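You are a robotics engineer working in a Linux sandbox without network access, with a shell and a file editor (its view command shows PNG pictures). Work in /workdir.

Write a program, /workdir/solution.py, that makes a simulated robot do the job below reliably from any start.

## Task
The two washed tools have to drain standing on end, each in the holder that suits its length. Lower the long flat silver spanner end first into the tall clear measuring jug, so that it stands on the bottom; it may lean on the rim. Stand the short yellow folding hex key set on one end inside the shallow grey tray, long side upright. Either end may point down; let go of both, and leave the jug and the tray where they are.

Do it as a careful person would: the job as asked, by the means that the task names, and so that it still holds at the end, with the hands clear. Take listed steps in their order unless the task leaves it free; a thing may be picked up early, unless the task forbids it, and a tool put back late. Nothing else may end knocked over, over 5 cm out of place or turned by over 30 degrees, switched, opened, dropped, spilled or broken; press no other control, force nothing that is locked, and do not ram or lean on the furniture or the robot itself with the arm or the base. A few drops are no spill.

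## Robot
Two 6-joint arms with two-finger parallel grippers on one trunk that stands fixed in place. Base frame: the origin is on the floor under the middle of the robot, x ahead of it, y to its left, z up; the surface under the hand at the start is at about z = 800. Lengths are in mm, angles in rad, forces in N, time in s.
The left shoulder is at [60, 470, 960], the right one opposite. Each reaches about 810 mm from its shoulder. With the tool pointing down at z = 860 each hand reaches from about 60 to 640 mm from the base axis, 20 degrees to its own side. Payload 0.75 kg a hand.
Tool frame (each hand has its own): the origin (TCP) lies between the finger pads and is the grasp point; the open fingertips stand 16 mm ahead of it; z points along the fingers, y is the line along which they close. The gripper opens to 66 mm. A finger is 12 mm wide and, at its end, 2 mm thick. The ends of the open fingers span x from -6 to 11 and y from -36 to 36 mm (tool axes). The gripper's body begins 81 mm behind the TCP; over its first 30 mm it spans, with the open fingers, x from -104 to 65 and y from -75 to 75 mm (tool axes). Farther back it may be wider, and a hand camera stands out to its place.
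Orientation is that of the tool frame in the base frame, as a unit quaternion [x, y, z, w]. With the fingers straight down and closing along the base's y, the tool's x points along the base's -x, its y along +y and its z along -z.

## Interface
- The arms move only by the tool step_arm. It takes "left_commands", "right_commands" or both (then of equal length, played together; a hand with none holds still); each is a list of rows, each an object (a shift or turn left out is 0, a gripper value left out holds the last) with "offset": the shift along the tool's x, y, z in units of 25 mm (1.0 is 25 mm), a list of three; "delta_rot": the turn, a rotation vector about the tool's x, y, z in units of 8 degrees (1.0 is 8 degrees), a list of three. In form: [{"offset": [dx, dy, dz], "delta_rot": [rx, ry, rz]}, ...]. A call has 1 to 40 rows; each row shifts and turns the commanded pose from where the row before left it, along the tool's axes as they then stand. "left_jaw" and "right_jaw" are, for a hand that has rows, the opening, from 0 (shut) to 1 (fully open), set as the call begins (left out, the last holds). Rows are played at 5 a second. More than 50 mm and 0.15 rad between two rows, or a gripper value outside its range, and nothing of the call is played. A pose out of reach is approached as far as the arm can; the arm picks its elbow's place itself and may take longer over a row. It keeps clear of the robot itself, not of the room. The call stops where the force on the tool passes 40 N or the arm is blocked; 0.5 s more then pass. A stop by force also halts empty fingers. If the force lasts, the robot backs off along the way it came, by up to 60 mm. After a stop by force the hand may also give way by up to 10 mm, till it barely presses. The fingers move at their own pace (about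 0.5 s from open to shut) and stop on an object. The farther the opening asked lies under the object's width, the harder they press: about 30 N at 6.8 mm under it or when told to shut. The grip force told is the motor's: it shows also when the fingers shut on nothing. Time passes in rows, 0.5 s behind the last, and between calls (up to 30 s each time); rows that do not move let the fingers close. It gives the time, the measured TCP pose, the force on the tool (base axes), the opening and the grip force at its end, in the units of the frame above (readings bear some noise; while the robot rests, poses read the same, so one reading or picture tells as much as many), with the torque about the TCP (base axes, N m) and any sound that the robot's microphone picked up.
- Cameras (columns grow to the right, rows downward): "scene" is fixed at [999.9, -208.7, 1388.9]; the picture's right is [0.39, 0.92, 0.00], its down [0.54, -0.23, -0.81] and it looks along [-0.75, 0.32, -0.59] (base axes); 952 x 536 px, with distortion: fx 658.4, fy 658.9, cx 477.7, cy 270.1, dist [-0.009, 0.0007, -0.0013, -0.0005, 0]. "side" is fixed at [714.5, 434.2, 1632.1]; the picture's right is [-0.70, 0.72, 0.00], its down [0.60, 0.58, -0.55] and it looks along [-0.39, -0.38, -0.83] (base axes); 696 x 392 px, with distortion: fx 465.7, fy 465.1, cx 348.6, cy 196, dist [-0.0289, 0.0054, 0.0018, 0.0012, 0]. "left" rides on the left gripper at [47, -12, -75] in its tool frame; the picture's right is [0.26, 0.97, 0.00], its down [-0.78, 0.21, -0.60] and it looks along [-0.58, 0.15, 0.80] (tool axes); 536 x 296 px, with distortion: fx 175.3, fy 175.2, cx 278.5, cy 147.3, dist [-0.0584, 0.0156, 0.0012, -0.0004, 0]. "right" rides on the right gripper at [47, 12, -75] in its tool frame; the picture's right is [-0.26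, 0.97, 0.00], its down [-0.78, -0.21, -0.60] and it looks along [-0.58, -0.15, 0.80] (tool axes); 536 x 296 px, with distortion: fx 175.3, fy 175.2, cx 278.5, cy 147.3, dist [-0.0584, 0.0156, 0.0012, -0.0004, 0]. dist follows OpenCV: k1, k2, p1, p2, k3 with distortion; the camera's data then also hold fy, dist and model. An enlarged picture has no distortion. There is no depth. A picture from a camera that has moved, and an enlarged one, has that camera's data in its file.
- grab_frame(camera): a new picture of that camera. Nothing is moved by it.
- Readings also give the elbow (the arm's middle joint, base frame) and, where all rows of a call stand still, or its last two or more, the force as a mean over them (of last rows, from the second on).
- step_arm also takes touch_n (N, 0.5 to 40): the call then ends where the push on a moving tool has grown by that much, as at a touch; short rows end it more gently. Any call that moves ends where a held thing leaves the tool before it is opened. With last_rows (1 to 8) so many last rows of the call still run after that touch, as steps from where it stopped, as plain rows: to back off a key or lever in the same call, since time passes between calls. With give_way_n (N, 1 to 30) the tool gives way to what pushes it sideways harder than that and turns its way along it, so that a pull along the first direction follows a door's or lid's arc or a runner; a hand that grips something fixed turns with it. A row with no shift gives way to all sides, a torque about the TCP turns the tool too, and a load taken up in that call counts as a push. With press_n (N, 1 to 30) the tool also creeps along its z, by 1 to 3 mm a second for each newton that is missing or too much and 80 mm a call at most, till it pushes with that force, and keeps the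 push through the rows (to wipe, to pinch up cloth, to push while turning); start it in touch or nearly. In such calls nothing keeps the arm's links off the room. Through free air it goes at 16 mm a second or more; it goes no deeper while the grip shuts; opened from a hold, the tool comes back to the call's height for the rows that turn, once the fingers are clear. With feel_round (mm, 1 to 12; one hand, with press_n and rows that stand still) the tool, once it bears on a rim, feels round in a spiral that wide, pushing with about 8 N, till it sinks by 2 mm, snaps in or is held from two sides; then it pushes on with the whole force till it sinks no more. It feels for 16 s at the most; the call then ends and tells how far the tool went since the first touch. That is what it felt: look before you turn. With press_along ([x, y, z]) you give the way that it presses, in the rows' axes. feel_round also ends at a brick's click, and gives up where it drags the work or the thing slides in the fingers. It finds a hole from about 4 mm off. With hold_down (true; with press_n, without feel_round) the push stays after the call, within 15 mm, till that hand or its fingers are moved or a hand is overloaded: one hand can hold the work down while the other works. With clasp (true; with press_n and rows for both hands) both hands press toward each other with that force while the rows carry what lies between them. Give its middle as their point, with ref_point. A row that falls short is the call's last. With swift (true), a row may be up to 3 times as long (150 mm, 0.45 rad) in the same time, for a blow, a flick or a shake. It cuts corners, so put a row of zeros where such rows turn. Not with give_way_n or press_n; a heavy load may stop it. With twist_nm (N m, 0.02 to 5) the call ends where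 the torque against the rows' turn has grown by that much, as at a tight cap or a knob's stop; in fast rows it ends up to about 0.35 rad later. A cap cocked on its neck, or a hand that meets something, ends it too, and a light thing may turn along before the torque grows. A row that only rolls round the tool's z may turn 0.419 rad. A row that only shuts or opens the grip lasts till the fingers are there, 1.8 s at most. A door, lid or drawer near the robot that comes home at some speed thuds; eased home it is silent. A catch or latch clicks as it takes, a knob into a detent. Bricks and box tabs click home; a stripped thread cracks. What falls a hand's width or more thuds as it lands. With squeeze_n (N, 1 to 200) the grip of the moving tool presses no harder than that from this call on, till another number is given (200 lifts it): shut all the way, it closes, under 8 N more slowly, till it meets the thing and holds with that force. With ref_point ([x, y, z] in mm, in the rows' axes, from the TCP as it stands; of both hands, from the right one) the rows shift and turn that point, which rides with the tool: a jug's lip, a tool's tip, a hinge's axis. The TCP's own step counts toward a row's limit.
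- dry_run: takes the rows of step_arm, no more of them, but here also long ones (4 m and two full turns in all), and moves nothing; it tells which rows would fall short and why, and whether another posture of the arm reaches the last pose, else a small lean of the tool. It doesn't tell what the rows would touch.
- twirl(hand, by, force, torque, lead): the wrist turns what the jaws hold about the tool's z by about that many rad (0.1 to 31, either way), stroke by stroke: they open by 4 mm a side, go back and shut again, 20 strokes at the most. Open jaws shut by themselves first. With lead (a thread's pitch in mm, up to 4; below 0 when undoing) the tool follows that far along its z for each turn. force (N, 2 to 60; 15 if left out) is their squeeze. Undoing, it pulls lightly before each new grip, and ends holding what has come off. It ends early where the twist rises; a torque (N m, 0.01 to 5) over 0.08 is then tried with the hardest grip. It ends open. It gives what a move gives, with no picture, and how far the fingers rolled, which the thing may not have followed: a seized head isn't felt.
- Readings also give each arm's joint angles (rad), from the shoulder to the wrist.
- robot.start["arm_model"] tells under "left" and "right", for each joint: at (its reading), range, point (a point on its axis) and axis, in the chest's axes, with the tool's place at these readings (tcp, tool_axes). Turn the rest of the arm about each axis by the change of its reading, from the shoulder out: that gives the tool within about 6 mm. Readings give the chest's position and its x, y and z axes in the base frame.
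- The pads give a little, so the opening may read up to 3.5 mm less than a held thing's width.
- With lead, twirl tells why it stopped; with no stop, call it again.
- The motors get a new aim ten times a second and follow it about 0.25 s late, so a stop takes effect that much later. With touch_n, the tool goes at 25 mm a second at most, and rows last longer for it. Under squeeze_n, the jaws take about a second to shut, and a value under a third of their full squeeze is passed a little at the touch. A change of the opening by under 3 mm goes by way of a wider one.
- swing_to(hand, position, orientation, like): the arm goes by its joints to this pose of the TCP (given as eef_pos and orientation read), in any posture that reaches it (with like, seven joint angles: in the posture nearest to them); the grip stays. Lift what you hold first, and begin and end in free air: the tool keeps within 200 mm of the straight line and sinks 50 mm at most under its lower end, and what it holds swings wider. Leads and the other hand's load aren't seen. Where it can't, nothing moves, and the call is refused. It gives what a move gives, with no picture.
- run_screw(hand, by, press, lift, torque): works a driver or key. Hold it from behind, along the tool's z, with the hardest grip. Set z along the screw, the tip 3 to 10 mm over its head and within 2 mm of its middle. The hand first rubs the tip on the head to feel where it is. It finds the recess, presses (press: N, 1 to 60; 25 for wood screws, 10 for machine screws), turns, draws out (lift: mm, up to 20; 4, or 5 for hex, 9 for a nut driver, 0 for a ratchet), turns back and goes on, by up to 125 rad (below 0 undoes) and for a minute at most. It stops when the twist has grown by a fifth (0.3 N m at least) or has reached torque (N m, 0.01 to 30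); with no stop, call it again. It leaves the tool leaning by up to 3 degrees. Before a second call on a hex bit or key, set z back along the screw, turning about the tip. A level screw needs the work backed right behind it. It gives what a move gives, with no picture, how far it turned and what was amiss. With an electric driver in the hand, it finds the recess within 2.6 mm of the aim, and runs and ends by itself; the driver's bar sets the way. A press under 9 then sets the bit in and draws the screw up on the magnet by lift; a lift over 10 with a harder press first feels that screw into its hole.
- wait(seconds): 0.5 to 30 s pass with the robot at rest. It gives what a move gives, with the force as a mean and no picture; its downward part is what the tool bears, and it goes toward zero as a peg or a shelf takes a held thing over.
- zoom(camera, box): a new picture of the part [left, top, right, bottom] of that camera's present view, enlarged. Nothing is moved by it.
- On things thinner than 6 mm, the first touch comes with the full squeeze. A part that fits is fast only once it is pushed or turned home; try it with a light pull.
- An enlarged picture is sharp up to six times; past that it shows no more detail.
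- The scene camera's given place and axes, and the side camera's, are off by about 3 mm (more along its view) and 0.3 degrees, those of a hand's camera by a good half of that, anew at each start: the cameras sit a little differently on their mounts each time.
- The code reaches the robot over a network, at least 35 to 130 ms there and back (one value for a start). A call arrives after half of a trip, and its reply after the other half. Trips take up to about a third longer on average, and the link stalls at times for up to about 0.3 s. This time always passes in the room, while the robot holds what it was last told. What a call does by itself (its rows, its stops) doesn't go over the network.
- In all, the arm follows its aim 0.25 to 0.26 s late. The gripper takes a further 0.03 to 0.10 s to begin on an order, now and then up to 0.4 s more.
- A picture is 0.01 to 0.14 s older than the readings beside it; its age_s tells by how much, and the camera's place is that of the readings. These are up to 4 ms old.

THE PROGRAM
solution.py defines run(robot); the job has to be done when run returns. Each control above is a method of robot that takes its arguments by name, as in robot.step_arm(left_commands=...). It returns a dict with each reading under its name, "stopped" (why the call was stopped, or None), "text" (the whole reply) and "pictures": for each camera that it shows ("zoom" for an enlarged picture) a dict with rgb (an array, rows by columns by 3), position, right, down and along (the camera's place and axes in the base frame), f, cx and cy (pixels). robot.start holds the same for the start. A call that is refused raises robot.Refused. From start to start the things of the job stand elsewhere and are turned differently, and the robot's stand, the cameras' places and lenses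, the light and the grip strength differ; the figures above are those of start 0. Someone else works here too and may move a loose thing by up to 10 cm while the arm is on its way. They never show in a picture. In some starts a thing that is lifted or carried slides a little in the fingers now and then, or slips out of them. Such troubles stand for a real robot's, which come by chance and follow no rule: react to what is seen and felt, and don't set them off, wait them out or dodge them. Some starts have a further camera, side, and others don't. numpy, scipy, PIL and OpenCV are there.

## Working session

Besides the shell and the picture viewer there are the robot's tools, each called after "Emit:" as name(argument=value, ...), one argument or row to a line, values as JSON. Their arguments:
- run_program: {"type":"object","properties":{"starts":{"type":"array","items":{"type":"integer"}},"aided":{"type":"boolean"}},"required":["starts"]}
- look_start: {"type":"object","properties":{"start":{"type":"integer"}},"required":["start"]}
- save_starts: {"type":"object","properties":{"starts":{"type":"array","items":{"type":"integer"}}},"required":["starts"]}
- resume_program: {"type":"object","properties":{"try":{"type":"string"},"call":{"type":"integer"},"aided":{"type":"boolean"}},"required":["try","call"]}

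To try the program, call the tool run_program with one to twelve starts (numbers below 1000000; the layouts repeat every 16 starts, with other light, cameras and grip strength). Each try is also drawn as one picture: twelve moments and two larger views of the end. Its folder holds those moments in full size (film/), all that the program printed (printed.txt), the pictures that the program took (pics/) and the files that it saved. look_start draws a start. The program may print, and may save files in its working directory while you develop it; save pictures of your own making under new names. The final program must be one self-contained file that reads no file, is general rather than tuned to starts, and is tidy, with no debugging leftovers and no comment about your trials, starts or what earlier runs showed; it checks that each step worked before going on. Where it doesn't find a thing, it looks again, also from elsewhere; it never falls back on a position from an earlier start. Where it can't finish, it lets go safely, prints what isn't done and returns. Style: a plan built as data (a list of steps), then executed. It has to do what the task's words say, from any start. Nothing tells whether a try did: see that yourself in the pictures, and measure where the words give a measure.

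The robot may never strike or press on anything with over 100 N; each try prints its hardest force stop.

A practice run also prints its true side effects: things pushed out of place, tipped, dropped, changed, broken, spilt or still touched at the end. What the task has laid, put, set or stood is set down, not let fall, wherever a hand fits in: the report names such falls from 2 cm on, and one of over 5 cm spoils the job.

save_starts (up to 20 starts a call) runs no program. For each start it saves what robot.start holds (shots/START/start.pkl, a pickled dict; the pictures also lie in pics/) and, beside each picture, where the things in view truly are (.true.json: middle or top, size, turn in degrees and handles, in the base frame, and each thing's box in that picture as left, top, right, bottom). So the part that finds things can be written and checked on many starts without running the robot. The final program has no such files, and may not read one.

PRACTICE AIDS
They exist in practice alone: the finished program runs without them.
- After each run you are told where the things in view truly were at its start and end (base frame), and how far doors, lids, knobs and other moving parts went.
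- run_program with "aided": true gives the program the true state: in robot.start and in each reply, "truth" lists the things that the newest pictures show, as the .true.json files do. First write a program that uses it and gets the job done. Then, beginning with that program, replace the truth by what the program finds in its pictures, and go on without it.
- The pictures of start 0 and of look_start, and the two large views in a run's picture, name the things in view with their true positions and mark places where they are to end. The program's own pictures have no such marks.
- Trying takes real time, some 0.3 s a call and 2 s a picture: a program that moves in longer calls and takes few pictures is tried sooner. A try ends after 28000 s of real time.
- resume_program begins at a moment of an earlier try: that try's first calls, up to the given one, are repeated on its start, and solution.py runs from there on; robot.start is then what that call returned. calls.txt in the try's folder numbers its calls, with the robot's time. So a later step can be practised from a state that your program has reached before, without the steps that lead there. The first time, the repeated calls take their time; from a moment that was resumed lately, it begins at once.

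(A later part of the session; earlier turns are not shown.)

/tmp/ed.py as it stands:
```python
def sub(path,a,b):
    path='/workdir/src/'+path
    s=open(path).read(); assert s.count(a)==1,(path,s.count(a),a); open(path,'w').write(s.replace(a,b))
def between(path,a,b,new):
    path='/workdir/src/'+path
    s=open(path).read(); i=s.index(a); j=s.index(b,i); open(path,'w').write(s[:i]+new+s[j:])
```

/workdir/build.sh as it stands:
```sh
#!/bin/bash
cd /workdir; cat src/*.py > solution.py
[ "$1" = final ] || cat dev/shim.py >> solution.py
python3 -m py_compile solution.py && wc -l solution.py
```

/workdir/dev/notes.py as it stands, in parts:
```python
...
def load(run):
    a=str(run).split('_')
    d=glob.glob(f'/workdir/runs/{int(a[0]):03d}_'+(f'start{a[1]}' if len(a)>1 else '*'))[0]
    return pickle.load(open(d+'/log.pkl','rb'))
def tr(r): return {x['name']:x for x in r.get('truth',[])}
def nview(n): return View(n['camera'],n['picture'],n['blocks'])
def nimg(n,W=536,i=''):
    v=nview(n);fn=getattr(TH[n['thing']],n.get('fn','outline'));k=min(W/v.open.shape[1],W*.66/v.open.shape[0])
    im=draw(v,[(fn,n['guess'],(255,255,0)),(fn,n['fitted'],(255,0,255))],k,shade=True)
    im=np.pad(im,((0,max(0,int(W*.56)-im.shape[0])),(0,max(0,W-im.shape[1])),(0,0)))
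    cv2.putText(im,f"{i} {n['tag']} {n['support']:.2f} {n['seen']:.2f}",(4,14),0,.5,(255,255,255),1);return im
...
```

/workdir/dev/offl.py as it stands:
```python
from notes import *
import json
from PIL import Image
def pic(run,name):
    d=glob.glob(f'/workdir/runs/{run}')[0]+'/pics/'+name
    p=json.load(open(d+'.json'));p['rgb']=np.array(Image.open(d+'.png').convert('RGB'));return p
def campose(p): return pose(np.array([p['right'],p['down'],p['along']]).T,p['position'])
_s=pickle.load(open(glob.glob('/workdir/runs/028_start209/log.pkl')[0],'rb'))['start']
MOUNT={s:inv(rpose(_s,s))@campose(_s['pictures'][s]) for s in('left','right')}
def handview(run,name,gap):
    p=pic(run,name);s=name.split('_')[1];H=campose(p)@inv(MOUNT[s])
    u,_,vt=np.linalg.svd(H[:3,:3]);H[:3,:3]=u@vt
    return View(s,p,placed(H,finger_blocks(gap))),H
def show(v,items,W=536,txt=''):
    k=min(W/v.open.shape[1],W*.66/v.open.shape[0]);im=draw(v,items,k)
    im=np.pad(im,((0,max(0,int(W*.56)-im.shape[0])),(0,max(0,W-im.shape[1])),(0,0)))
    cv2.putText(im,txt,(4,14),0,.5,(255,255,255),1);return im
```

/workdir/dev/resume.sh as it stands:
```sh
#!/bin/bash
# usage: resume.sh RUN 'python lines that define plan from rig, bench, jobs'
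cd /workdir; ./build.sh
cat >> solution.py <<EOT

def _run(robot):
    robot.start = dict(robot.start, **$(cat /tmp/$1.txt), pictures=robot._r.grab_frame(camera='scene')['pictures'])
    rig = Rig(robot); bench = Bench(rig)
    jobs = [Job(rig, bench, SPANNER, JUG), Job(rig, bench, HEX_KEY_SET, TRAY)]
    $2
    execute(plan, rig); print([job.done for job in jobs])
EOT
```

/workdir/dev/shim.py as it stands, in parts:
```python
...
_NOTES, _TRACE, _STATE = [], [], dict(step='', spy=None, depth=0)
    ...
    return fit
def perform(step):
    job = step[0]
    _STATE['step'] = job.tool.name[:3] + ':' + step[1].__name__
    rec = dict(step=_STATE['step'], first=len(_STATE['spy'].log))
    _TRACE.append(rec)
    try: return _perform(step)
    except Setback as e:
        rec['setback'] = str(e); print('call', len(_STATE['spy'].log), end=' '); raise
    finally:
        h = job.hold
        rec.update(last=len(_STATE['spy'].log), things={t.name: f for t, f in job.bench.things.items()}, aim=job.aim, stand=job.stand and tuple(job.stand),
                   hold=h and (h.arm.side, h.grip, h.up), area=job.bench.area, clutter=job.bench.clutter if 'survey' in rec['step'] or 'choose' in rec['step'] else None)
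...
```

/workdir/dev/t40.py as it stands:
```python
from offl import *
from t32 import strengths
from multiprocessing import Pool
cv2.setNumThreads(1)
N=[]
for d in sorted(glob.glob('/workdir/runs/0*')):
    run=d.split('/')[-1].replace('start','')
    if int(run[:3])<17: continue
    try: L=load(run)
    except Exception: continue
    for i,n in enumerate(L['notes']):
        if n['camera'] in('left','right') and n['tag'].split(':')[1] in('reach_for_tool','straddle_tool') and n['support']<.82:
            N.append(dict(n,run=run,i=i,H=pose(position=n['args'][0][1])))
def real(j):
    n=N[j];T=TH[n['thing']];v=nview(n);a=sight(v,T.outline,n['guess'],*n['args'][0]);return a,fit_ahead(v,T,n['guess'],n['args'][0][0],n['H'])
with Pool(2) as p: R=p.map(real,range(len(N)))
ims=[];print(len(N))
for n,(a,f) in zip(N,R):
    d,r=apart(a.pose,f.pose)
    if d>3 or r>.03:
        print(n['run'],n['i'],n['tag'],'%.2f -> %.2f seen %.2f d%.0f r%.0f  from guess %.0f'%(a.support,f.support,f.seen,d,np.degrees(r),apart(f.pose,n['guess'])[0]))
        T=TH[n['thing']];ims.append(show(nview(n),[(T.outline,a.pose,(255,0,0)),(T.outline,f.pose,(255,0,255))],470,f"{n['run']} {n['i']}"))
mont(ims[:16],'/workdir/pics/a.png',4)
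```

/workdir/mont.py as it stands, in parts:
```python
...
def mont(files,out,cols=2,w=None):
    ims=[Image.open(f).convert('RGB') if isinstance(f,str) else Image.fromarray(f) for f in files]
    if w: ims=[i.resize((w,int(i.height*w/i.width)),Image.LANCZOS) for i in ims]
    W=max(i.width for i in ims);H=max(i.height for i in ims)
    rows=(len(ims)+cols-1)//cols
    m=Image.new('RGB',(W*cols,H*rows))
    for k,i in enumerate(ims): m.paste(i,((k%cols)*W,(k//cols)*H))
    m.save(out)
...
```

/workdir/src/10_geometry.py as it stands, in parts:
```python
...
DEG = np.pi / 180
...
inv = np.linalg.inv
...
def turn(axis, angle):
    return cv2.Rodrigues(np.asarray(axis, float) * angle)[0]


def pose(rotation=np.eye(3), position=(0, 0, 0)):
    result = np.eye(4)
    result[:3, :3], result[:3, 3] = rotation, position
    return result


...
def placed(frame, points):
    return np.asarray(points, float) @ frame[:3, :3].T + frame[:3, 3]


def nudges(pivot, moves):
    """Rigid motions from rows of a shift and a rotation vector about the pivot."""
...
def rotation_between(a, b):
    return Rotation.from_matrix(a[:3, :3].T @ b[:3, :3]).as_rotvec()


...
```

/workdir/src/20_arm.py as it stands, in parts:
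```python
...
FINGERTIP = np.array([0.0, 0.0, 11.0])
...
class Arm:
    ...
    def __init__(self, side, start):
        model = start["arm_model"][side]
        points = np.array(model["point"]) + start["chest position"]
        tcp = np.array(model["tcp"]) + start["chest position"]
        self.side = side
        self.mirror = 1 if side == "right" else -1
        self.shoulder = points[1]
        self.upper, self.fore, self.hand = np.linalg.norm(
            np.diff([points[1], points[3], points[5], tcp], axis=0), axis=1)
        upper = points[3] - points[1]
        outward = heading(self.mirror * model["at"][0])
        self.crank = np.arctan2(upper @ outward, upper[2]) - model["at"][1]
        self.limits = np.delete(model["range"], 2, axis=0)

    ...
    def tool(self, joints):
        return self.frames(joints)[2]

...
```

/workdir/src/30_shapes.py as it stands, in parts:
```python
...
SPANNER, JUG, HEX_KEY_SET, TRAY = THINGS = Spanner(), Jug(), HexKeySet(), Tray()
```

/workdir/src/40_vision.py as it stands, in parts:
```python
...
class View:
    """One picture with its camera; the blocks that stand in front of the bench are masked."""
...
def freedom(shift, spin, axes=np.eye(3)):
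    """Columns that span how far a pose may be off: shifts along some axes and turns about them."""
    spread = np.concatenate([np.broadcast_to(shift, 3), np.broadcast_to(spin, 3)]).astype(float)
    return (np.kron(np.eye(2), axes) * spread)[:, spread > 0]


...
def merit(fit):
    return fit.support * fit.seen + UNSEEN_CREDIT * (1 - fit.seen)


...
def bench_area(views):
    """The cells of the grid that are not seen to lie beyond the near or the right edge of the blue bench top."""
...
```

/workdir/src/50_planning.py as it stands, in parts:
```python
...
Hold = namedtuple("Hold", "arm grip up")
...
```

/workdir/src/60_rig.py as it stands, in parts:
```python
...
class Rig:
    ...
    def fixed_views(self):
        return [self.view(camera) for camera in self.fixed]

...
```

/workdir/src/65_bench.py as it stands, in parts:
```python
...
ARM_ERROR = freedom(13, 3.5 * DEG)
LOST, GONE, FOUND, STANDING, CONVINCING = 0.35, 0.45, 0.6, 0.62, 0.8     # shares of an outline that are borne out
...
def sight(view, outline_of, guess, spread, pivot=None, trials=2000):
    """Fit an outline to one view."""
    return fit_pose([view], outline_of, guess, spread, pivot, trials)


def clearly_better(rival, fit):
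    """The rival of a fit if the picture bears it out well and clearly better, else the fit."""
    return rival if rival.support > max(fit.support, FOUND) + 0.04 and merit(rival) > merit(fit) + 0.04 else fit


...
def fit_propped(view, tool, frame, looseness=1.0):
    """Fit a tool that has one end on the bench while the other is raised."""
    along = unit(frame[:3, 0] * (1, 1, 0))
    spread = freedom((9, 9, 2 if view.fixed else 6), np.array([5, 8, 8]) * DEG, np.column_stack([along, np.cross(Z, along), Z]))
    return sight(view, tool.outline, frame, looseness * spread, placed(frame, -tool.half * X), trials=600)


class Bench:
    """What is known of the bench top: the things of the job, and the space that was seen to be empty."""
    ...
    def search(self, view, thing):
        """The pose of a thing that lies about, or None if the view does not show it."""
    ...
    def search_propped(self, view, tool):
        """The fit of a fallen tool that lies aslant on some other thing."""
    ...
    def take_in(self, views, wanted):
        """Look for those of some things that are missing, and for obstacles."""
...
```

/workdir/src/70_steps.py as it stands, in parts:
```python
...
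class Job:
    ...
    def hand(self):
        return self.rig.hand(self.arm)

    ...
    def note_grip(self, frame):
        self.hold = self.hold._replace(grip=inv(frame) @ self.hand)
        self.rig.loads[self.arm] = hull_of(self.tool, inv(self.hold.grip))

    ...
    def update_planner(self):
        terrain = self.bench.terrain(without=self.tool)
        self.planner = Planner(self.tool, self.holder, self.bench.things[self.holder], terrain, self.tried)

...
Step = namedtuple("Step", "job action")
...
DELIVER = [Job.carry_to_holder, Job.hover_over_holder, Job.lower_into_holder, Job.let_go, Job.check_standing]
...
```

View /workdir/pics/a.png

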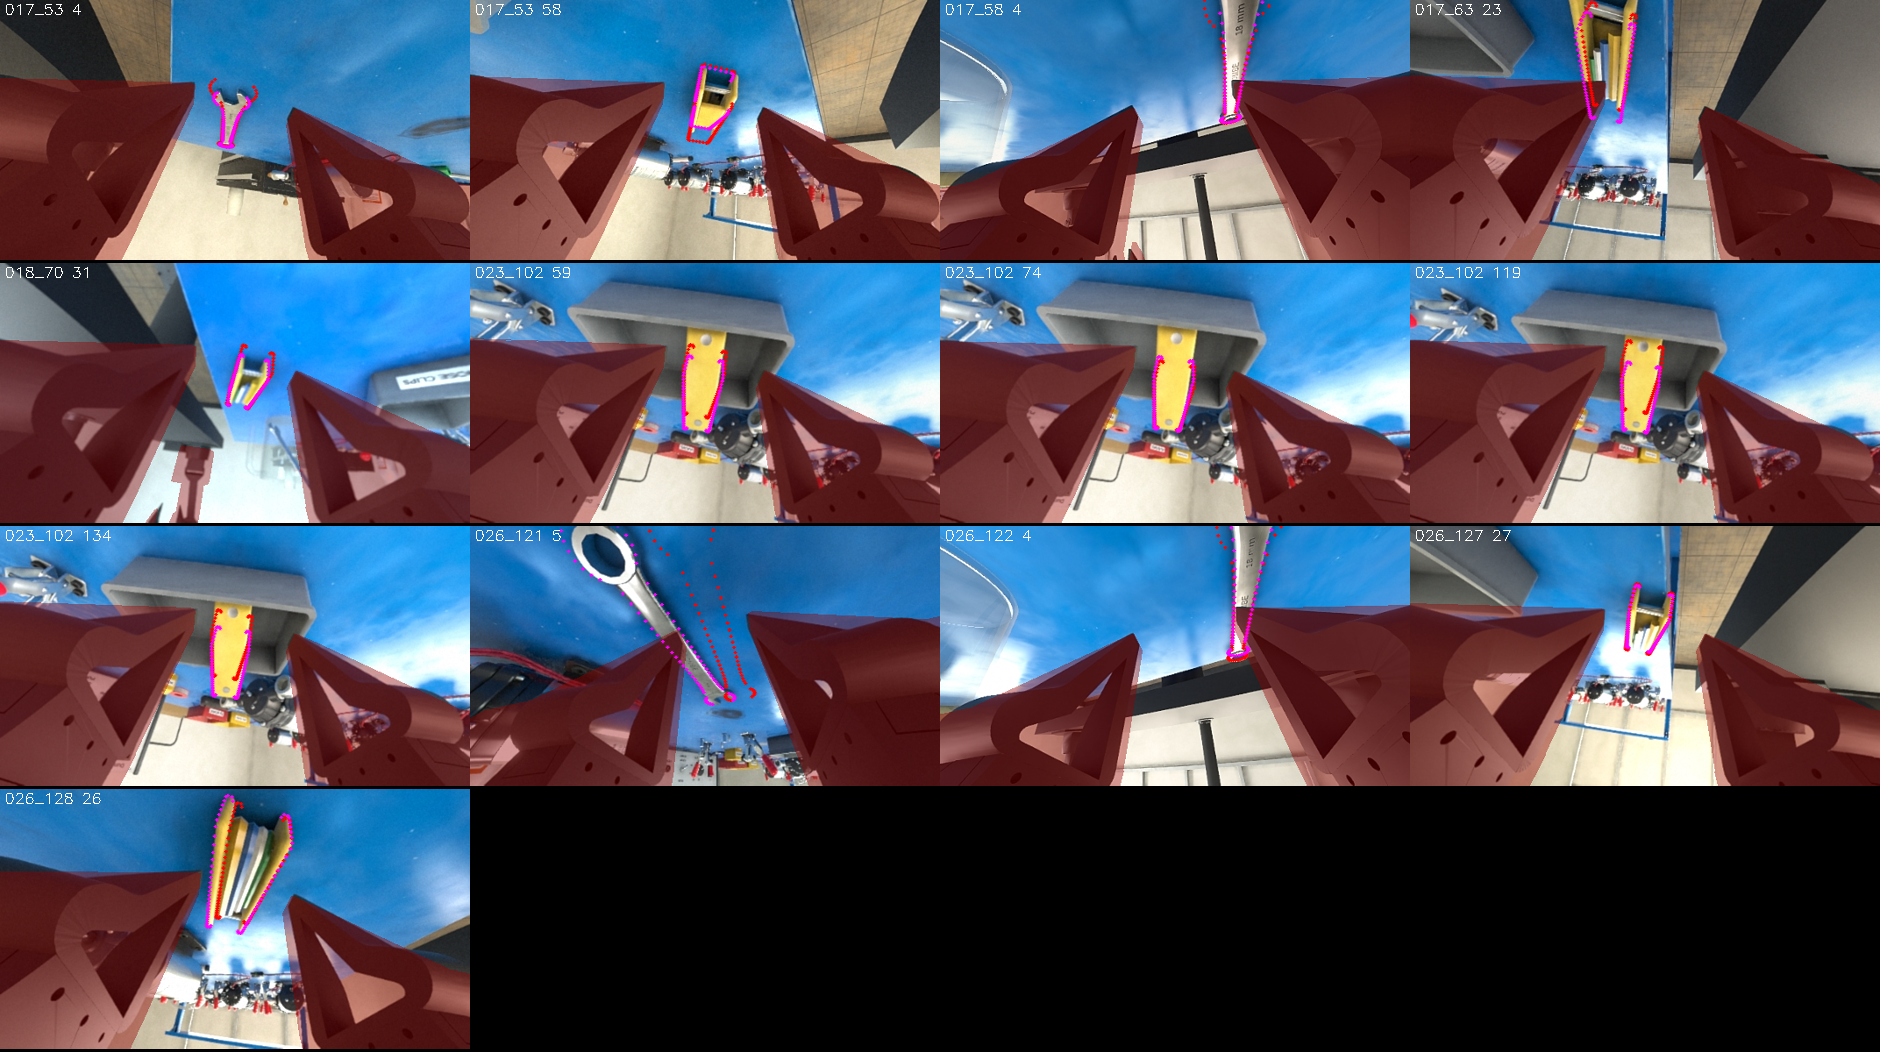

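```bash
cd /workdir; cat > /tmp/e6.py <<'E'
import sys; sys.path.insert(0,'/tmp')
from ed import *
between('65_bench.py','def clearly_better(','def fit_propped(','''def sight_or_else(view, outline_of, guess, spread, pivot, others, least):
    """Fit an outline near a guess; if that is doubtful, the best of some other fits may take its place."""
    fit = sight(view, outline_of, guess, spread, pivot)
    if fit.support > CONVINCING:
        return fit
    rough = max((sight(view, outline_of, frame, widening * spread, pivot, trials) for frame, widening, trials in others), key=merit)
    rival = max(rough, sight(view, outline_of, rough.pose, spread, pivot), key=merit)
    return rival if rival.support > least and merit(rival) > merit(fit) + 0.04 else fit


def fit_ahead(view, tool, frame, spread, hand):
    """Fit a tool that the hand approaches, over a wider range if need be."""
    return sight_or_else(view, tool.outline, frame, spread, hand[:3, 3], [(frame, 1.8, 4000)], least=0.74)


def fit_held(view, tool, frame, hand):
    """Fit a tool in the fingers, where it may have slid and turned."""
    pivot = placed(hand, FINGERTIP)
    play = freedom((5, 2, 4), np.array([1.5, 5, 1.5]) * DEG, hand[:3, :3])
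    slips = [(nudges(pivot, [0, 0, 0, *(angle * hand[:3, 1])])[0] @ frame @ pose(position=slide * X), 1.3, 400)
             for slide in (-24, -12, 0, 12, 24) for angle in np.array([-30, -15, 0, 15, 30]) * DEG]
    return sight_or_else(view, tool.outline_aloft, frame, play, pivot, slips, least=0.63)


''')
E
python3 /tmp/e6.py; ./build.sh final; cd dev; OMP_NUM_THREADS=1 OPENBLAS_NUM_THREADS=1 python3 t40.py; cat > t41.py <<'E'
from offl import *
R='027_start209';T=HEX_KEY_SET
v,H=handview(R,'069_left',60)
f=fit_ahead(v,T,pose(turn(Z,-62*DEG),(356,390,814)),ARM_ERROR,H);grip=inv(f.pose)@H
for n in ('074_left','077_left','084_left','086_left','088_left','092_left'):
    v,H=handview(R,n,34);f=fit_held(v,T,H@inv(grip),H);g=inv(f.pose)@H
    print(n,round(f.support,2),'tip',placed(g,FINGERTIP).round(0),'rot',np.degrees(rotation_between(grip,g)).round(0))
class FakeRig:
    def __init__(s,z): s.z=z
    def close_up(s,view,points,margin): return s.z
for sc,zs in(('126_scene','128_zoom'),('204_scene','206_zoom')):
    v=View('scene',pic(R,sc));b=Bench(FakeRig(View('scene',pic(R,zs))));b.area=bench_area([v]);b.lifted.add(T);p=b.search(v,T);print(sc,p[:3,3].round(0),p[:3,0])
E
python3 t41.py; grep -n "" /tmp/023_start102.txt | cut -c1-200
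```

```text
1522 solution.py
95
017_53 4 spa:reach_for_tool 0.44 -> 0.85 seen 1.00 d40 r2  from guess 66
018_68 31 hex:straddle_tool 0.77 -> 0.84 seen 1.00 d1 r2  from guess 3
018_70 31 hex:reach_for_tool 0.62 -> 0.90 seen 1.00 d18 r5  from guess 47
026_121 5 spa:straddle_tool 0.04 -> 0.95 seen 0.85 d34 r3  from guess 33
026_122 4 spa:reach_for_tool 0.50 -> 0.80 seen 0.55 d26 r1  from guess 63
026_127 27 hex:reach_for_tool 0.73 -> 0.80 seen 1.00 d3 r4  from guess 8
026_128 26 hex:straddle_tool 0.68 -> 0.92 seen 1.00 d18 r2  from guess 24
074_left 0.92 tip [-23.  -1.   4.] rot [-0.  0. -1.]
077_left 0.71 tip [-46.  -1.  14.] rot [  1. -19.  -0.]
084_left 0.76 tip [-45.  -2.  14.] rot [  1. -19.  -1.]
086_left 0.77 tip [-45.  -2.  14.] rot [  1. -19.  -0.]
088_left 0.86 tip [-45.  -1.  14.] rot [  1. -19.  -1.]
092_left 0.78 tip [-45.  -1.  14.] rot [  0. -19.  -1.]
126_scene [317. 212. 814.] [-0.12  0.99  0.  ]
204_scene [326. 266. 843.] [0.12 0.86 0.5 ]
1:{'arm_model': {'left': {'at': [0.47613, 0.0281, 0.00017, 1.54165, 0.00122, 1.58336, 0.47386], 'range': [[-3.05433, 3.05433], [-1.81514, 1.22173], [0.0, 0.0], [0.03491, 3.10669], [-3.05433, 3.05433],
```

```bash
cd /workdir/dev; python3 - <<'E'
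from offl import *
s=pickle.load(open('/workdir/runs/028_start209/log.pkl','rb'))['start']
def plain(x):
    if isinstance(x,dict): return {k:plain(v) for k,v in x.items()}
    return np.asarray(x).tolist()
open('/tmp/027_start209.txt','w').write(repr({k:plain(s[k]) for k in('arm_model','chest position')}))
R='027_start209';T=HEX_KEY_SET
v,H0=handview(R,'069_left',60)
f=fit_ahead(v,T,pose(turn(Z,-62*DEG),(356,390,814)),ARM_ERROR,H0);grip=inv(f.pose)@H0
v,H=handview(R,'074_left',34);f=fit_held(v,T,H@inv(grip),H);g=inv(f.pose)@H
open('/tmp/state.txt','w').write(f"job = jobs[1]; bench.take_in(rig.fixed_views(), [TRAY, JUG]); job.update_planner(); job.hold = Hold(rig.arms[1], np.array({g.tolist()}), -X); job.note_grip(job.held); job.berth = np.array({H0.tolist()}); bench.lifted.add(job.tool); plan = [Step(job, a) for a in DELIVER]")
print(g.round(2))
E
./resume.sh 027_start209 "$(cat /tmp/state.txt)"
```

```text
[[ -0.84  -0.02   0.54 -28.71]
 [ -0.01   1.     0.03  -1.37]
 [ -0.54   0.02  -0.84  13.23]
 [  0.     0.     0.     1.  ]]
1565 solution.py
```

Emit:
resume_program(
  try="027_start209",
  call=62,
  aided=true,
)

```text
start 209: the program ran to its end; ended at 149 s after 28 calls; force stops 0; side effects: none; picture: runs/029_start209/film.png
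truly, at the start (base frame, mm): spanner middle [416.0, -227.0, 805.0], turned -2.0 degrees; jug top [396.0, -20.0, 804.0], turned -177.0 degrees; hex key set middle [356.0, 390.0, 814.0], turned -62.0 degrees; clip tray top [315.0, 220.0, 804.0], turned 172.0 degrees; measuring jug middle [381.0, -21.0, 872.0], turned -177.0 degrees; loose bypass pump outlet elbow middle [553.0, 321.0, 851.0], turned to 0.0 degrees (shut 0.0, open -90.0); bypass pump middle [615.0, 405.0, 847.0], turned -90.0 degrees; hose clips tray middle [315.0, 220.0, 822.0], turned 172.0 degrees; loose bypass pump inlet elbow middle [677.0, 321.0, 851.0], turned to 0.0 degrees (shut 0.0, open -90.0); test front clamp lever middle [595.0, 50.0, 851.0], turned to 42.0 degrees (shut 0.0, open 42.0); bay five pump connector middle [490.0, 649.0, 807.0], turned -13.0 degrees; test front clamp arm middle [637.0, 50.0, 845.0], turned to 80.0 degrees (shut 0.0, open 80.0); red pump lead middle [689.0, 482.0, 806.0]; red pump lead middle [377.0, 671.0, 806.0]; black pump lead middle [692.0, 488.0, 806.0]; black pump lead middle [383.0, 675.0, 806.0]
truly, at the end (base frame, mm): spanner middle [402.0, -3.0, 899.0], turned -99.0 degrees; jug top [396.0, -22.0, 804.0], turned -177.0 degrees; hex key set middle [317.0, 216.0, 856.0], turned -163.0 degrees; clip tray top [315.0, 220.0, 804.0], turned 172.0 degrees; hose clips tray middle [315.0, 220.0, 822.0], turned 172.0 degrees
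truly, parts that move: loose bypass pump outlet elbow turns from 0 (shut) to -90 (open) degrees: 0 at the start, 0 to 0 on the way, 0 at the end; loose bypass pump inlet elbow turns from 0 (shut) to -90 (open) degrees: 0 at the start, 0 to 0 on the way, 0 at the end; test front clamp lever turns from 0 (shut) to 42 (open) degrees: 42 at the start, 42 to 42 on the way, 42 at the end; test front clamp arm turns from 0 (shut) to 80 (open) degrees: 80 at the start, 80 to 80 on the way, 80 at the end; loose switch pump outlet elbow turns from 0 (shut) to -90 (open) degrees: 0 at the start, 0 to 0 on the way, 0 at the end; loose switch pump inlet elbow turns from 0 (shut) to -90 (open) degrees: 0 at the start, 0 to 0 on the way, 0 at the end; test rear clamp arm turns from 0 (shut) to 80 (open) degrees: 80 at the start, 80 to 80 on the way, 80 at the end; test rear clamp lever turns from 0 (shut) to 42 (open) degrees: 42 at the start, 42 to 42 on the way, 42 at the end
[False, True]
```

```bash
cd /workdir/dev; sed -n 165,180p ../runs/027_start209/calls.txt | tr '\n' ';'; ./resume.sh 027_start209 "job = jobs[1]; bench.lifted.add(job.tool); plan = [Step(job, a) for a in WHOLE_JOB]"
```

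```text
165 335.3 s step_arm;166 336.6 s step_arm;167 338.5 s step_arm;168 338.6 s grab_frame;169 345.3 s step_arm;170 346.8 s wait;171 348.0 s step_arm;172 350.1 s step_arm;173 350.9 s step_arm;174 354.3 s step_arm;175 354.4 s grab_frame;176 354.4 s grab_frame;177 355.8 s zoom;178 357.3 s zoom;179 362.6 s grab_frame;180 362.6 s grab_frame;1565 solution.py
```

Emit:
resume_program(
  try="027_start209",
  call=81,
  aided=true,
)

```text
start 209: the program ran to its end; ended at 288 s after 89 calls; force stops 0; side effects: none; picture: runs/030_start209/film.png
truly, at the start (base frame, mm): spanner middle [416.0, -227.0, 805.0], turned -2.0 degrees; jug top [396.0, -20.0, 804.0], turned -177.0 degrees; hex key set middle [356.0, 390.0, 814.0], turned -62.0 degrees; clip tray top [315.0, 220.0, 804.0], turned 172.0 degrees; measuring jug middle [381.0, -21.0, 872.0], turned -177.0 degrees; loose bypass pump outlet elbow middle [553.0, 321.0, 851.0], turned to 0.0 degrees (shut 0.0, open -90.0); bypass pump middle [615.0, 405.0, 847.0], turned -90.0 degrees; hose clips tray middle [315.0, 220.0, 822.0], turned 172.0 degrees; loose bypass pump inlet elbow middle [677.0, 321.0, 851.0], turned to 0.0 degrees (shut 0.0, open -90.0); test front clamp lever middle [595.0, 50.0, 851.0], turned to 42.0 degrees (shut 0.0, open 42.0); bay five pump connector middle [490.0, 649.0, 807.0], turned -13.0 degrees; test front clamp arm middle [637.0, 50.0, 845.0], turned to 80.0 degrees (shut 0.0, open 80.0); red pump lead middle [689.0, 482.0, 806.0]; red pump lead middle [377.0, 671.0, 806.0]; black pump lead middle [692.0, 488.0, 806.0]; black pump lead middle [383.0, 675.0, 806.0]
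truly, at the end (base frame, mm): spanner middle [402.0, -3.0, 899.0], turned -99.0 degrees; jug top [396.0, -22.0, 804.0], turned -177.0 degrees; hex key set middle [322.0, 215.0, 856.0], turned -173.0 degrees; clip tray top [315.0, 219.0, 804.0], turned 172.0 degrees; hose clips tray middle [315.0, 219.0, 822.0], turned 172.0 degrees; measuring jug middle [381.0, -23.0, 872.0], turned -177.0 degrees
truly, parts that move: loose bypass pump outlet elbow turns from 0 (shut) to -90 (open) degrees: 0 at the start, 0 to 0 on the way, 0 at the end; loose bypass pump inlet elbow turns from 0 (shut) to -90 (open) degrees: 0 at the start, 0 to 0 on the way, 0 at the end; test front clamp lever turns from 0 (shut) to 42 (open) degrees: 42 at the start, 42 to 42 on the way, 42 at the end; test front clamp arm turns from 0 (shut) to 80 (open) degrees: 80 at the start, 80 to 80 on the way, 80 at the end; loose switch pump outlet elbow turns from 0 (shut) to -90 (open) degrees: 0 at the start, 0 to 0 on the way, 0 at the end; loose switch pump inlet elbow turns from 0 (shut) to -90 (open) degrees: 0 at the start, 0 to 0 on the way, 0 at the end
[False, True]
```

Emit:
resume_program(
  try="027_start209",
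  call=174,
  aided=true,
)

```text
start 209: the program ran to its end; ended at 512 s after 101 calls; force stops 0; side effects: none; picture: runs/031_start209/film.png
truly, at the start (base frame, mm): spanner middle [416.0, -227.0, 805.0], turned -2.0 degrees; jug top [396.0, -20.0, 804.0], turned -177.0 degrees; hex key set middle [356.0, 390.0, 814.0], turned -62.0 degrees; clip tray top [315.0, 220.0, 804.0], turned 172.0 degrees; measuring jug middle [381.0, -21.0, 872.0], turned -177.0 degrees; loose bypass pump outlet elbow middle [553.0, 321.0, 851.0], turned to 0.0 degrees (shut 0.0, open -90.0); bypass pump middle [615.0, 405.0, 847.0], turned -90.0 degrees; hose clips tray middle [315.0, 220.0, 822.0], turned 172.0 degrees; loose bypass pump inlet elbow middle [677.0, 321.0, 851.0], turned to 0.0 degrees (shut 0.0, open -90.0); test front clamp lever middle [595.0, 50.0, 851.0], turned to 42.0 degrees (shut 0.0, open 42.0); bay five pump connector middle [490.0, 649.0, 807.0], turned -13.0 degrees; test front clamp arm middle [637.0, 50.0, 845.0], turned to 80.0 degrees (shut 0.0, open 80.0); red pump lead middle [689.0, 482.0, 806.0]; red pump lead middle [377.0, 671.0, 806.0]; black pump lead middle [692.0, 488.0, 806.0]; black pump lead middle [383.0, 675.0, 806.0]
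truly, at the end (base frame, mm): spanner middle [402.0, -3.0, 899.0], turned -99.0 degrees; jug top [396.0, -22.0, 804.0], turned -177.0 degrees; hex key set middle [279.0, 219.0, 856.0], turned -7.0 degrees; clip tray top [275.0, 219.0, 804.0], turned 166.0 degrees; hose clips tray middle [275.0, 219.0, 822.0], turned 166.0 degrees; measuring jug middle [381.0, -23.0, 872.0], turned -177.0 degrees
truly, parts that move: loose bypass pump outlet elbow turns from 0 (shut) to -90 (open) degrees: 0 at the start, 0 to 0 on the way, 0 at the end; loose bypass pump inlet elbow turns from 0 (shut) to -90 (open) degrees: 0 at the start, 0 to 0 on the way, 0 at the end; test front clamp lever turns from 0 (shut) to 42 (open) degrees: 42 at the start, 42 to 42 on the way, 42 at the end; test front clamp arm turns from 0 (shut) to 80 (open) degrees: 80 at the start, 80 to 80 on the way, 80 at the end; test rear clamp arm turns from 0 (shut) to 80 (open) degrees: 80 at the start, 80 to 80 on the way, 80 at the end; test rear clamp lever turns from 0 (shut) to 42 (open) degrees: 42 at the start, 42 to 42 on the way, 42 at the end; loose switch pump outlet elbow turns from 0 (shut) to -90 (open) degrees: 0 at the start, 0 to 0 on the way, 0 at the end; loose switch pump inlet elbow turns from 0 (shut) to -90 (open) degrees: 0 at the start, 0 to 0 on the way, 0 at the end
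call 48 hex key set, survey: the hex key set was not found
[False, True]
```

```bash
cd /workdir/dev; python3 ev.py 30_209 | grep -E "==|true" | cut -c1-110 | head -40
```

```text
== hex:survey  None 
== hex:choose_hold [22.7, 22.7, 22.7, 22.7] left 
== hex:reach_for_tool  left 
== hex:straddle_tool  left 
== hex:grip_tool  left 
== hex:lift_tool  left 
   62 true hex [316 206 861 -84 178]
== hex:carry_to_holder  left 
   64 true hex [ 318  216 1038  -60   89]
   65 true hex [325 215 941 -53  88]
   67 true hex [326 215 940 -58  88]
== hex:hover_over_holder  left 
   70 true hex [318 215 929 -91  89]
== hex:lower_into_holder  left 
   72 true hex [317 217 910 -84  89]
   74 true hex [319 217 889 -96  89]
   76 true hex [320 217 878 -96  89]
   77 true hex [ 320  217  868 -103   89]
   78 true hex [320 217 859 -97  89]
   79 true hex [321 216 857 -75  88]
== hex:let_go  left 
   82 true hex [ 322  215  856 -173   90]
== hex:check_standing  left 
```

```bash
cd /workdir/dev; python3 ev.py 31_209 | cut -c1-120 | head -120
```

```text
== hex:survey  None the hex key set was not found
1 t368 l 34r [  57  221 1085] F[  0 -13   7] g66.0 
   3 #0 sc span 0.32/1.00 d[0 1 0] r0
   4 #1 sc span 0.33/1.00 d[-4  1  0] r0
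   5 #2 sc span 0.32/1.00 d[-3  1  0] r1
   6 #3 sc span 0.31/1.00 d[-4  1  0] r0
   7 #4 sc jug 0.69/1.00 d[0 0 0] r2
   8 #5 sc hex  0.45/1.00 d[-8  0  0] r1
   9 #6 sc hex  0.38/1.00 d[-2 -3  0] r1
   10 #7 sc hex  0.38/1.00 d[-11   4   0] r2
   11 #8 sc hex  0.26/1.00 d[-3  0  0] r2
   11 #9 sc hex  0.71/1.00 d[-10  -2   8] r19
   12 #10 sc hex  0.62/1.00 d[1 1 0] r3
   13 #11 sc tray 0.75/1.00 d[1 0 0] r0
14 t382 r 18r [ 421 -220 1047] F[-20 -13 -10] g65.4 
   16 #12 ri span 0.22/0.76 d[3 1 3] r0
   17 #13 ri span 0.22/0.77 d[2 0 3] r0
   18 #14 ri span 0.35/0.68 d[1 0 2] r1
   19 #15 ri span 0.35/0.68 d[1 0 1] r1
   20 #16 ri hex  0.59/0.32 d[0 0 0] r3
   21 #17 ri hex  0.51/0.33 d[0 0 0] r5
   22 #18 ri hex  0.27/0.37 d[ 5 -3  3] r0
   23 #19 ri hex  0.10/0.26 d[-1  3  8] r1
   23 #20 ri hex  0.92/0.36 d[-4  1  5] r9
   24 #21 ri hex  0.85/0.36 d[-4  0  0] r3
25 t393 r 18r [  60 -217 1085] F[ 2 14  9] g65.4 
26 t397 l 17r [ 380   55 1062] F[-19  21 -13] g66.0 
   28 #22 le span 0.28/1.00 d[3 2 2] r1
   29 #23 le span 0.31/1.00 d[2 0 4] r2
   30 #24 le span 0.30/1.00 d[2 0 4] r2
   31 #25 le span 0.26/1.00 d[2 0 4] r1
   32 #26 le hex  0.44/0.22 d[ 0 -4 -2] r2
   33 #27 le hex  0.89/0.19 d[-5 -2  0] r1
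   34 #28 le hex  0.77/0.46 d[2 1 0] r4
   35 #29 le hex  0.53/0.22 d[1 1 2] r1
   35 #30 le hex  0.64/0.36 d[-5  0 -7] r7
36 t408 l 17r [  59  218 1085] F[  0 -12   8] g66.0 
37 t412 l 18r [ 423  268 1048] F[-16   9  -9] g66.0 
   39 #31 le span 0.37/0.78 d[ 1  1 -4] r0
   40 #32 le span 0.30/0.91 d[ 1  1 -1] r0
   41 #33 le span 0.30/0.88 d[ 1  0 -1] r0
   42 #34 le span 0.39/0.74 d[ 2  1 -4] r1
   43 #35 le hex  0.64/0.64 d[-1  1 -1] r3
   44 #36 le hex  0.90/0.19 d[-1 -1  1] r4
   45 #37 le hex  0.43/0.36 d[-2  1  0] r2
   46 #38 le hex  0.57/0.36 d[-4  2  4] r2
   46 #39 le hex  0.79/0.58 d[30 -5 -7] r18
   47 #40 le hex  0.74/0.58 d[-2  0 -1] r2
48 t422 l 18r [  63  216 1085] F[  0 -12   8] g66.0 
== hex:lay_down  None 
== hex:back_off  None 
== hex:survey  None 
   51 #41 sc span 0.32/1.00 d[0 1 0] r0
   52 #42 sc span 0.32/1.00 d[-3  1  0] r1
   53 #43 sc span 0.31/1.00 d[-3  1  0] r0
   54 #44 sc span 0.36/0.85 d[0 1 0] r0
   55 #45 sc hex  0.46/1.00 d[-9  0  0] r1
   56 #46 sc hex  0.38/1.00 d[-2 -3  0] r1
   57 #47 sc hex  0.41/1.00 d[-4  1  0] r1
   58 #48 sc hex  0.26/1.00 d[-3 -1  0] r2
   58 #49 sc hex  0.68/1.00 d[-13  -2   6] r12
   59 #50 sc hex  0.62/1.00 d[-10  -2   1] r3
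   60 #51 sc tray 0.75/1.00 d[1 0 0] r0
== hex:choose_hold [30.9, 30.9, 30.9, 30.9] left 
62 t446 l 10r [ 259  179 1053] F[-9 11 -7] g66.0 
64 t454 l 10r [  63  217 1087] F[  2 -12   7] g66.0 
65 t457 l 11r [ 274  210 1053] F[-10  11  -6] g66.0 
67 t465 l 11r [  62  213 1085] F[  0 -13   6] g66.0 
== hex:reach_for_tool  left 
68 t471 l 21r [216 159 932] F[ 0 -2  6] g66.0 
   69 #52 le hex  0.81/1.00 d[-8 -7  5] r6
== hex:straddle_tool  left 
70 t473 l 2r [236 174 908] F[ 2 -6  4] g66.0 
71 t474 l 1r [237 175 907] F[ 2 -6  2] g60.1 
   72 #53 le hex  0.80/1.00 d[ 0  2 -3] r1
73 t476 l 6r [238 175 869] F[ 1 -2  7] g60.1 
   74 #54 le hex  0.81/1.00 d[ 1  1 -3] r2
== hex:grip_tool  left 
75 t478 l 1r [236 176 868] F[-1  2  4] g36.0 
76 t479 l 1r [236 176 868] F[-1  2  5] g35.6 
== hex:lift_tool  left 
77 t481 l 7r [234 180 914] F[  0  -1 -11] g35.6 
   77 true hex [260 196 886  18 154]
   78 #55 le hex  0.78/0.89 d[0 1 0] r1
== hex:carry_to_holder  left 
79 t491 l 26r [273 201 970] F[ 0 -3  4] g35.6 
   79 true hex [279 220 938 -61  91]
   80 #56 le hex  0.80/0.87 d[-1  0 -1] r0
   82 #57 sc tray 0.75/0.93 d[0 0 0] r0
   83 #58 sc hex  0.88/0.81 d[5 4 3] r2
   83 #59 le tray 0.86/0.43 d[ 4 -1  1] r0
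== hex:hover_over_holder  left 
84 t492 l 2r [269 199 955] F[ 1 -3  4] g35.6 
   84 true hex [276 219 923 -21  90]
   85 #60 le hex  0.81/0.87 d[0 1 0] r1
   85 #61 le tray 0.85/0.42 d[-3  1 -2] r1
== hex:lower_into_holder  left 
86 t494 l 2r [268 198 935] F[ 0 -3  4] g35.6 
   86 true hex [276 217 903 -12  90]
   87 #62 le hex  0.78/0.90 d[ 0  0 12] r1
   87 #63 le tray 0.82/0.38 d[ 0  0 -1] r1
88 t496 l 2r [267 198 912] F[ 1 -3  4] g35.6 
   88 true hex [275 218 881   4  89]
   89 #64 le hex  0.77/0.90 d[-1  0  1] r0
   89 #65 le tray 0.79/0.30 d[-1  2 -2] r0
90 t498 l 5r press [267 199 903] F[ 1 -3  4] g35.6 
   90 true hex [275 219 872   4  89]
91 t500 l 5r press [267 198 895] F[ 1 -3  4] g35.6 
   91 true hex [275 218 864   4  89]
92 t501 l 5r press [268 198 888] F[ 0 -3  8] g35.6 
   92 true hex [276 218 857   6  89]
93 t503 l 5r press [268 198 888] F[ 0 -1  8] g35.6 
   94 #66 le hex  0.71/0.80 d[ -2  -4 -11] r14
   94 #67 le tray 0.73/0.33 d[0 0 0] r0
== hex:let_go  left 
95 t505 l 1r [268 198 888] F[ 0 -1 -1] g65.4 
   95 true hex [279 219 856  -7  90]
96 t508 l 8r [253 158 950] F[-4 18  0] g65.4 
97 t508 l 1r [253 157 950] F[-4 17 -2] g65.4 
== hex:check_standing  left 
```

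```bash
cd /workdir/dev; python3 - <<'E'
from offl import *
L=load('31_209')
for i,(n,k,r) in enumerate(L['log'][:8]):
    t=tr(r)
    if 'clip tray' in t: print(i,n,t['clip tray'].get('top'),t['clip tray']['yaw'],{a:t['hex key set'].get(a) for a in('centre','yaw','tilt')} if 'hex key set' in t else '');break
N=L['notes'];mont([nimg(N[i],520,i) for i in (9,10,11,21,40,52)],'/workdir/pics/a.png',3)
E
python3 - <<'E'
s=open('/workdir/dev/shim.py').read()
s=s.replace("def perform(step):","""_soe = sight_or_else
def sight_or_else(view, outline_of, guess, spread, pivot, *a, **k):
    fit = _soe(view, outline_of, guess, spread, pivot, *a, **k)
    _NOTES[-1].update(guess=guess, fitted=fit.pose, support=fit.support, seen=fit.seen, args=((spread, pivot), {}))
    return fit
def perform(step):""")
open('/workdir/dev/shim.py','w').write(s)
E
```

```text
0 step_arm [275.0, 219.0, 804.0] 166.0 {'centre': [262.0, 191.0, 840.0], 'yaw': 18.0, 'tilt': 155}
```

View /workdir/pics/a.png

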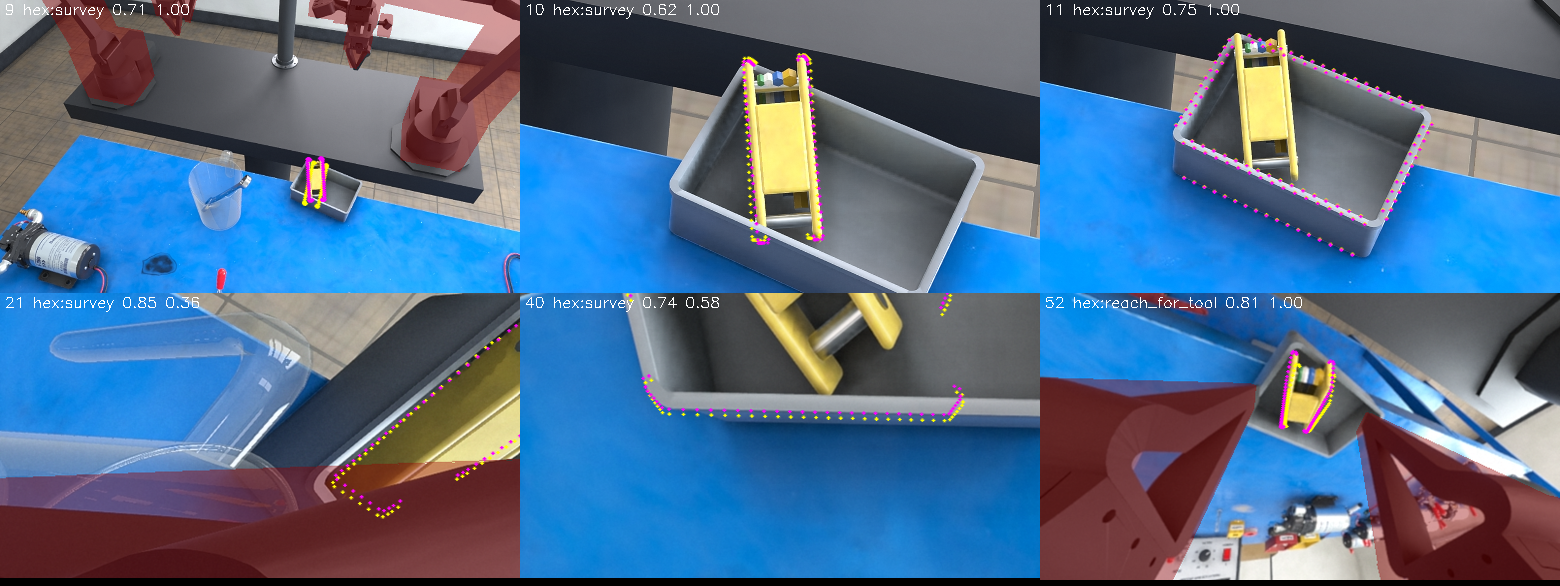

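```bash
cd /workdir/dev; cat > t42.py <<'E'
from offl import *
T=HEX_KEY_SET
class FakeRig:
    def __init__(s,z): s.z=z
    def close_up(s,view,points,margin): return s.z
N=load('31_209')['notes'];N2=load('24_102')['notes']
cases=[(nview(N[9]),nview(N[10])),(nview(N[49]),nview(N[50])),(nview(N2[9]),nview(N2[10])),(View('scene',pic('027_start209','204_scene')),View('scene',pic('027_start209','206_zoom')))]
fp=fit_propped
for v,z in cases:
    print(v.rgb.shape,z.rgb.shape,end=' ')
    for k in (.4,.7,1.):
        def fit_propped(view,tool,frame,looseness=1.): return fp(view,tool,frame,k if looseness<1 else 1.)
        b=Bench(FakeRig(z));b.area=bench_area([v]);f=b.search_propped(v,T);print(k,round(merit(f),2),f.pose is not None and f.pose[:3,3].round(0),end=' | ')
    print()
E
python3 t42.py
```

```text
(536, 952, 3) (537, 952, 3) 0.4 0.62 [266. 190. 843.] | 0.7 0.62 [266. 190. 843.] | 1.0 0.62 [266. 190. 843.] | 
(536, 952, 3) (537, 952, 3) 0.4 0.62 [265. 190. 842.] | 0.7 0.62 [265. 190. 842.] | 1.0 0.62 [265. 190. 842.] | 
(536, 952, 3) (537, 952, 3) 0.4 0.71 [534. 265. 842.] | 0.7 0.71 [534. 265. 842.] | 1.0 0.71 [534. 265. 842.] | 
(536, 952, 3) (537, 952, 3) 0.4 0.91 [326. 266. 843.] | 0.7 0.91 [326. 266. 843.] | 1.0 0.91 [326. 266. 843.] | 
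```

```bash
cd /workdir; ./build.sh; tail -3 solution.py
```

```text
1570 solution.py
    spy = _STATE['spy'] = _Spy(robot)
    try: _run(spy)
    finally: _pickle.dump(dict(start=robot.start, log=spy.log, notes=_NOTES, trace=_TRACE), open('log.pkl', 'wb'))
```

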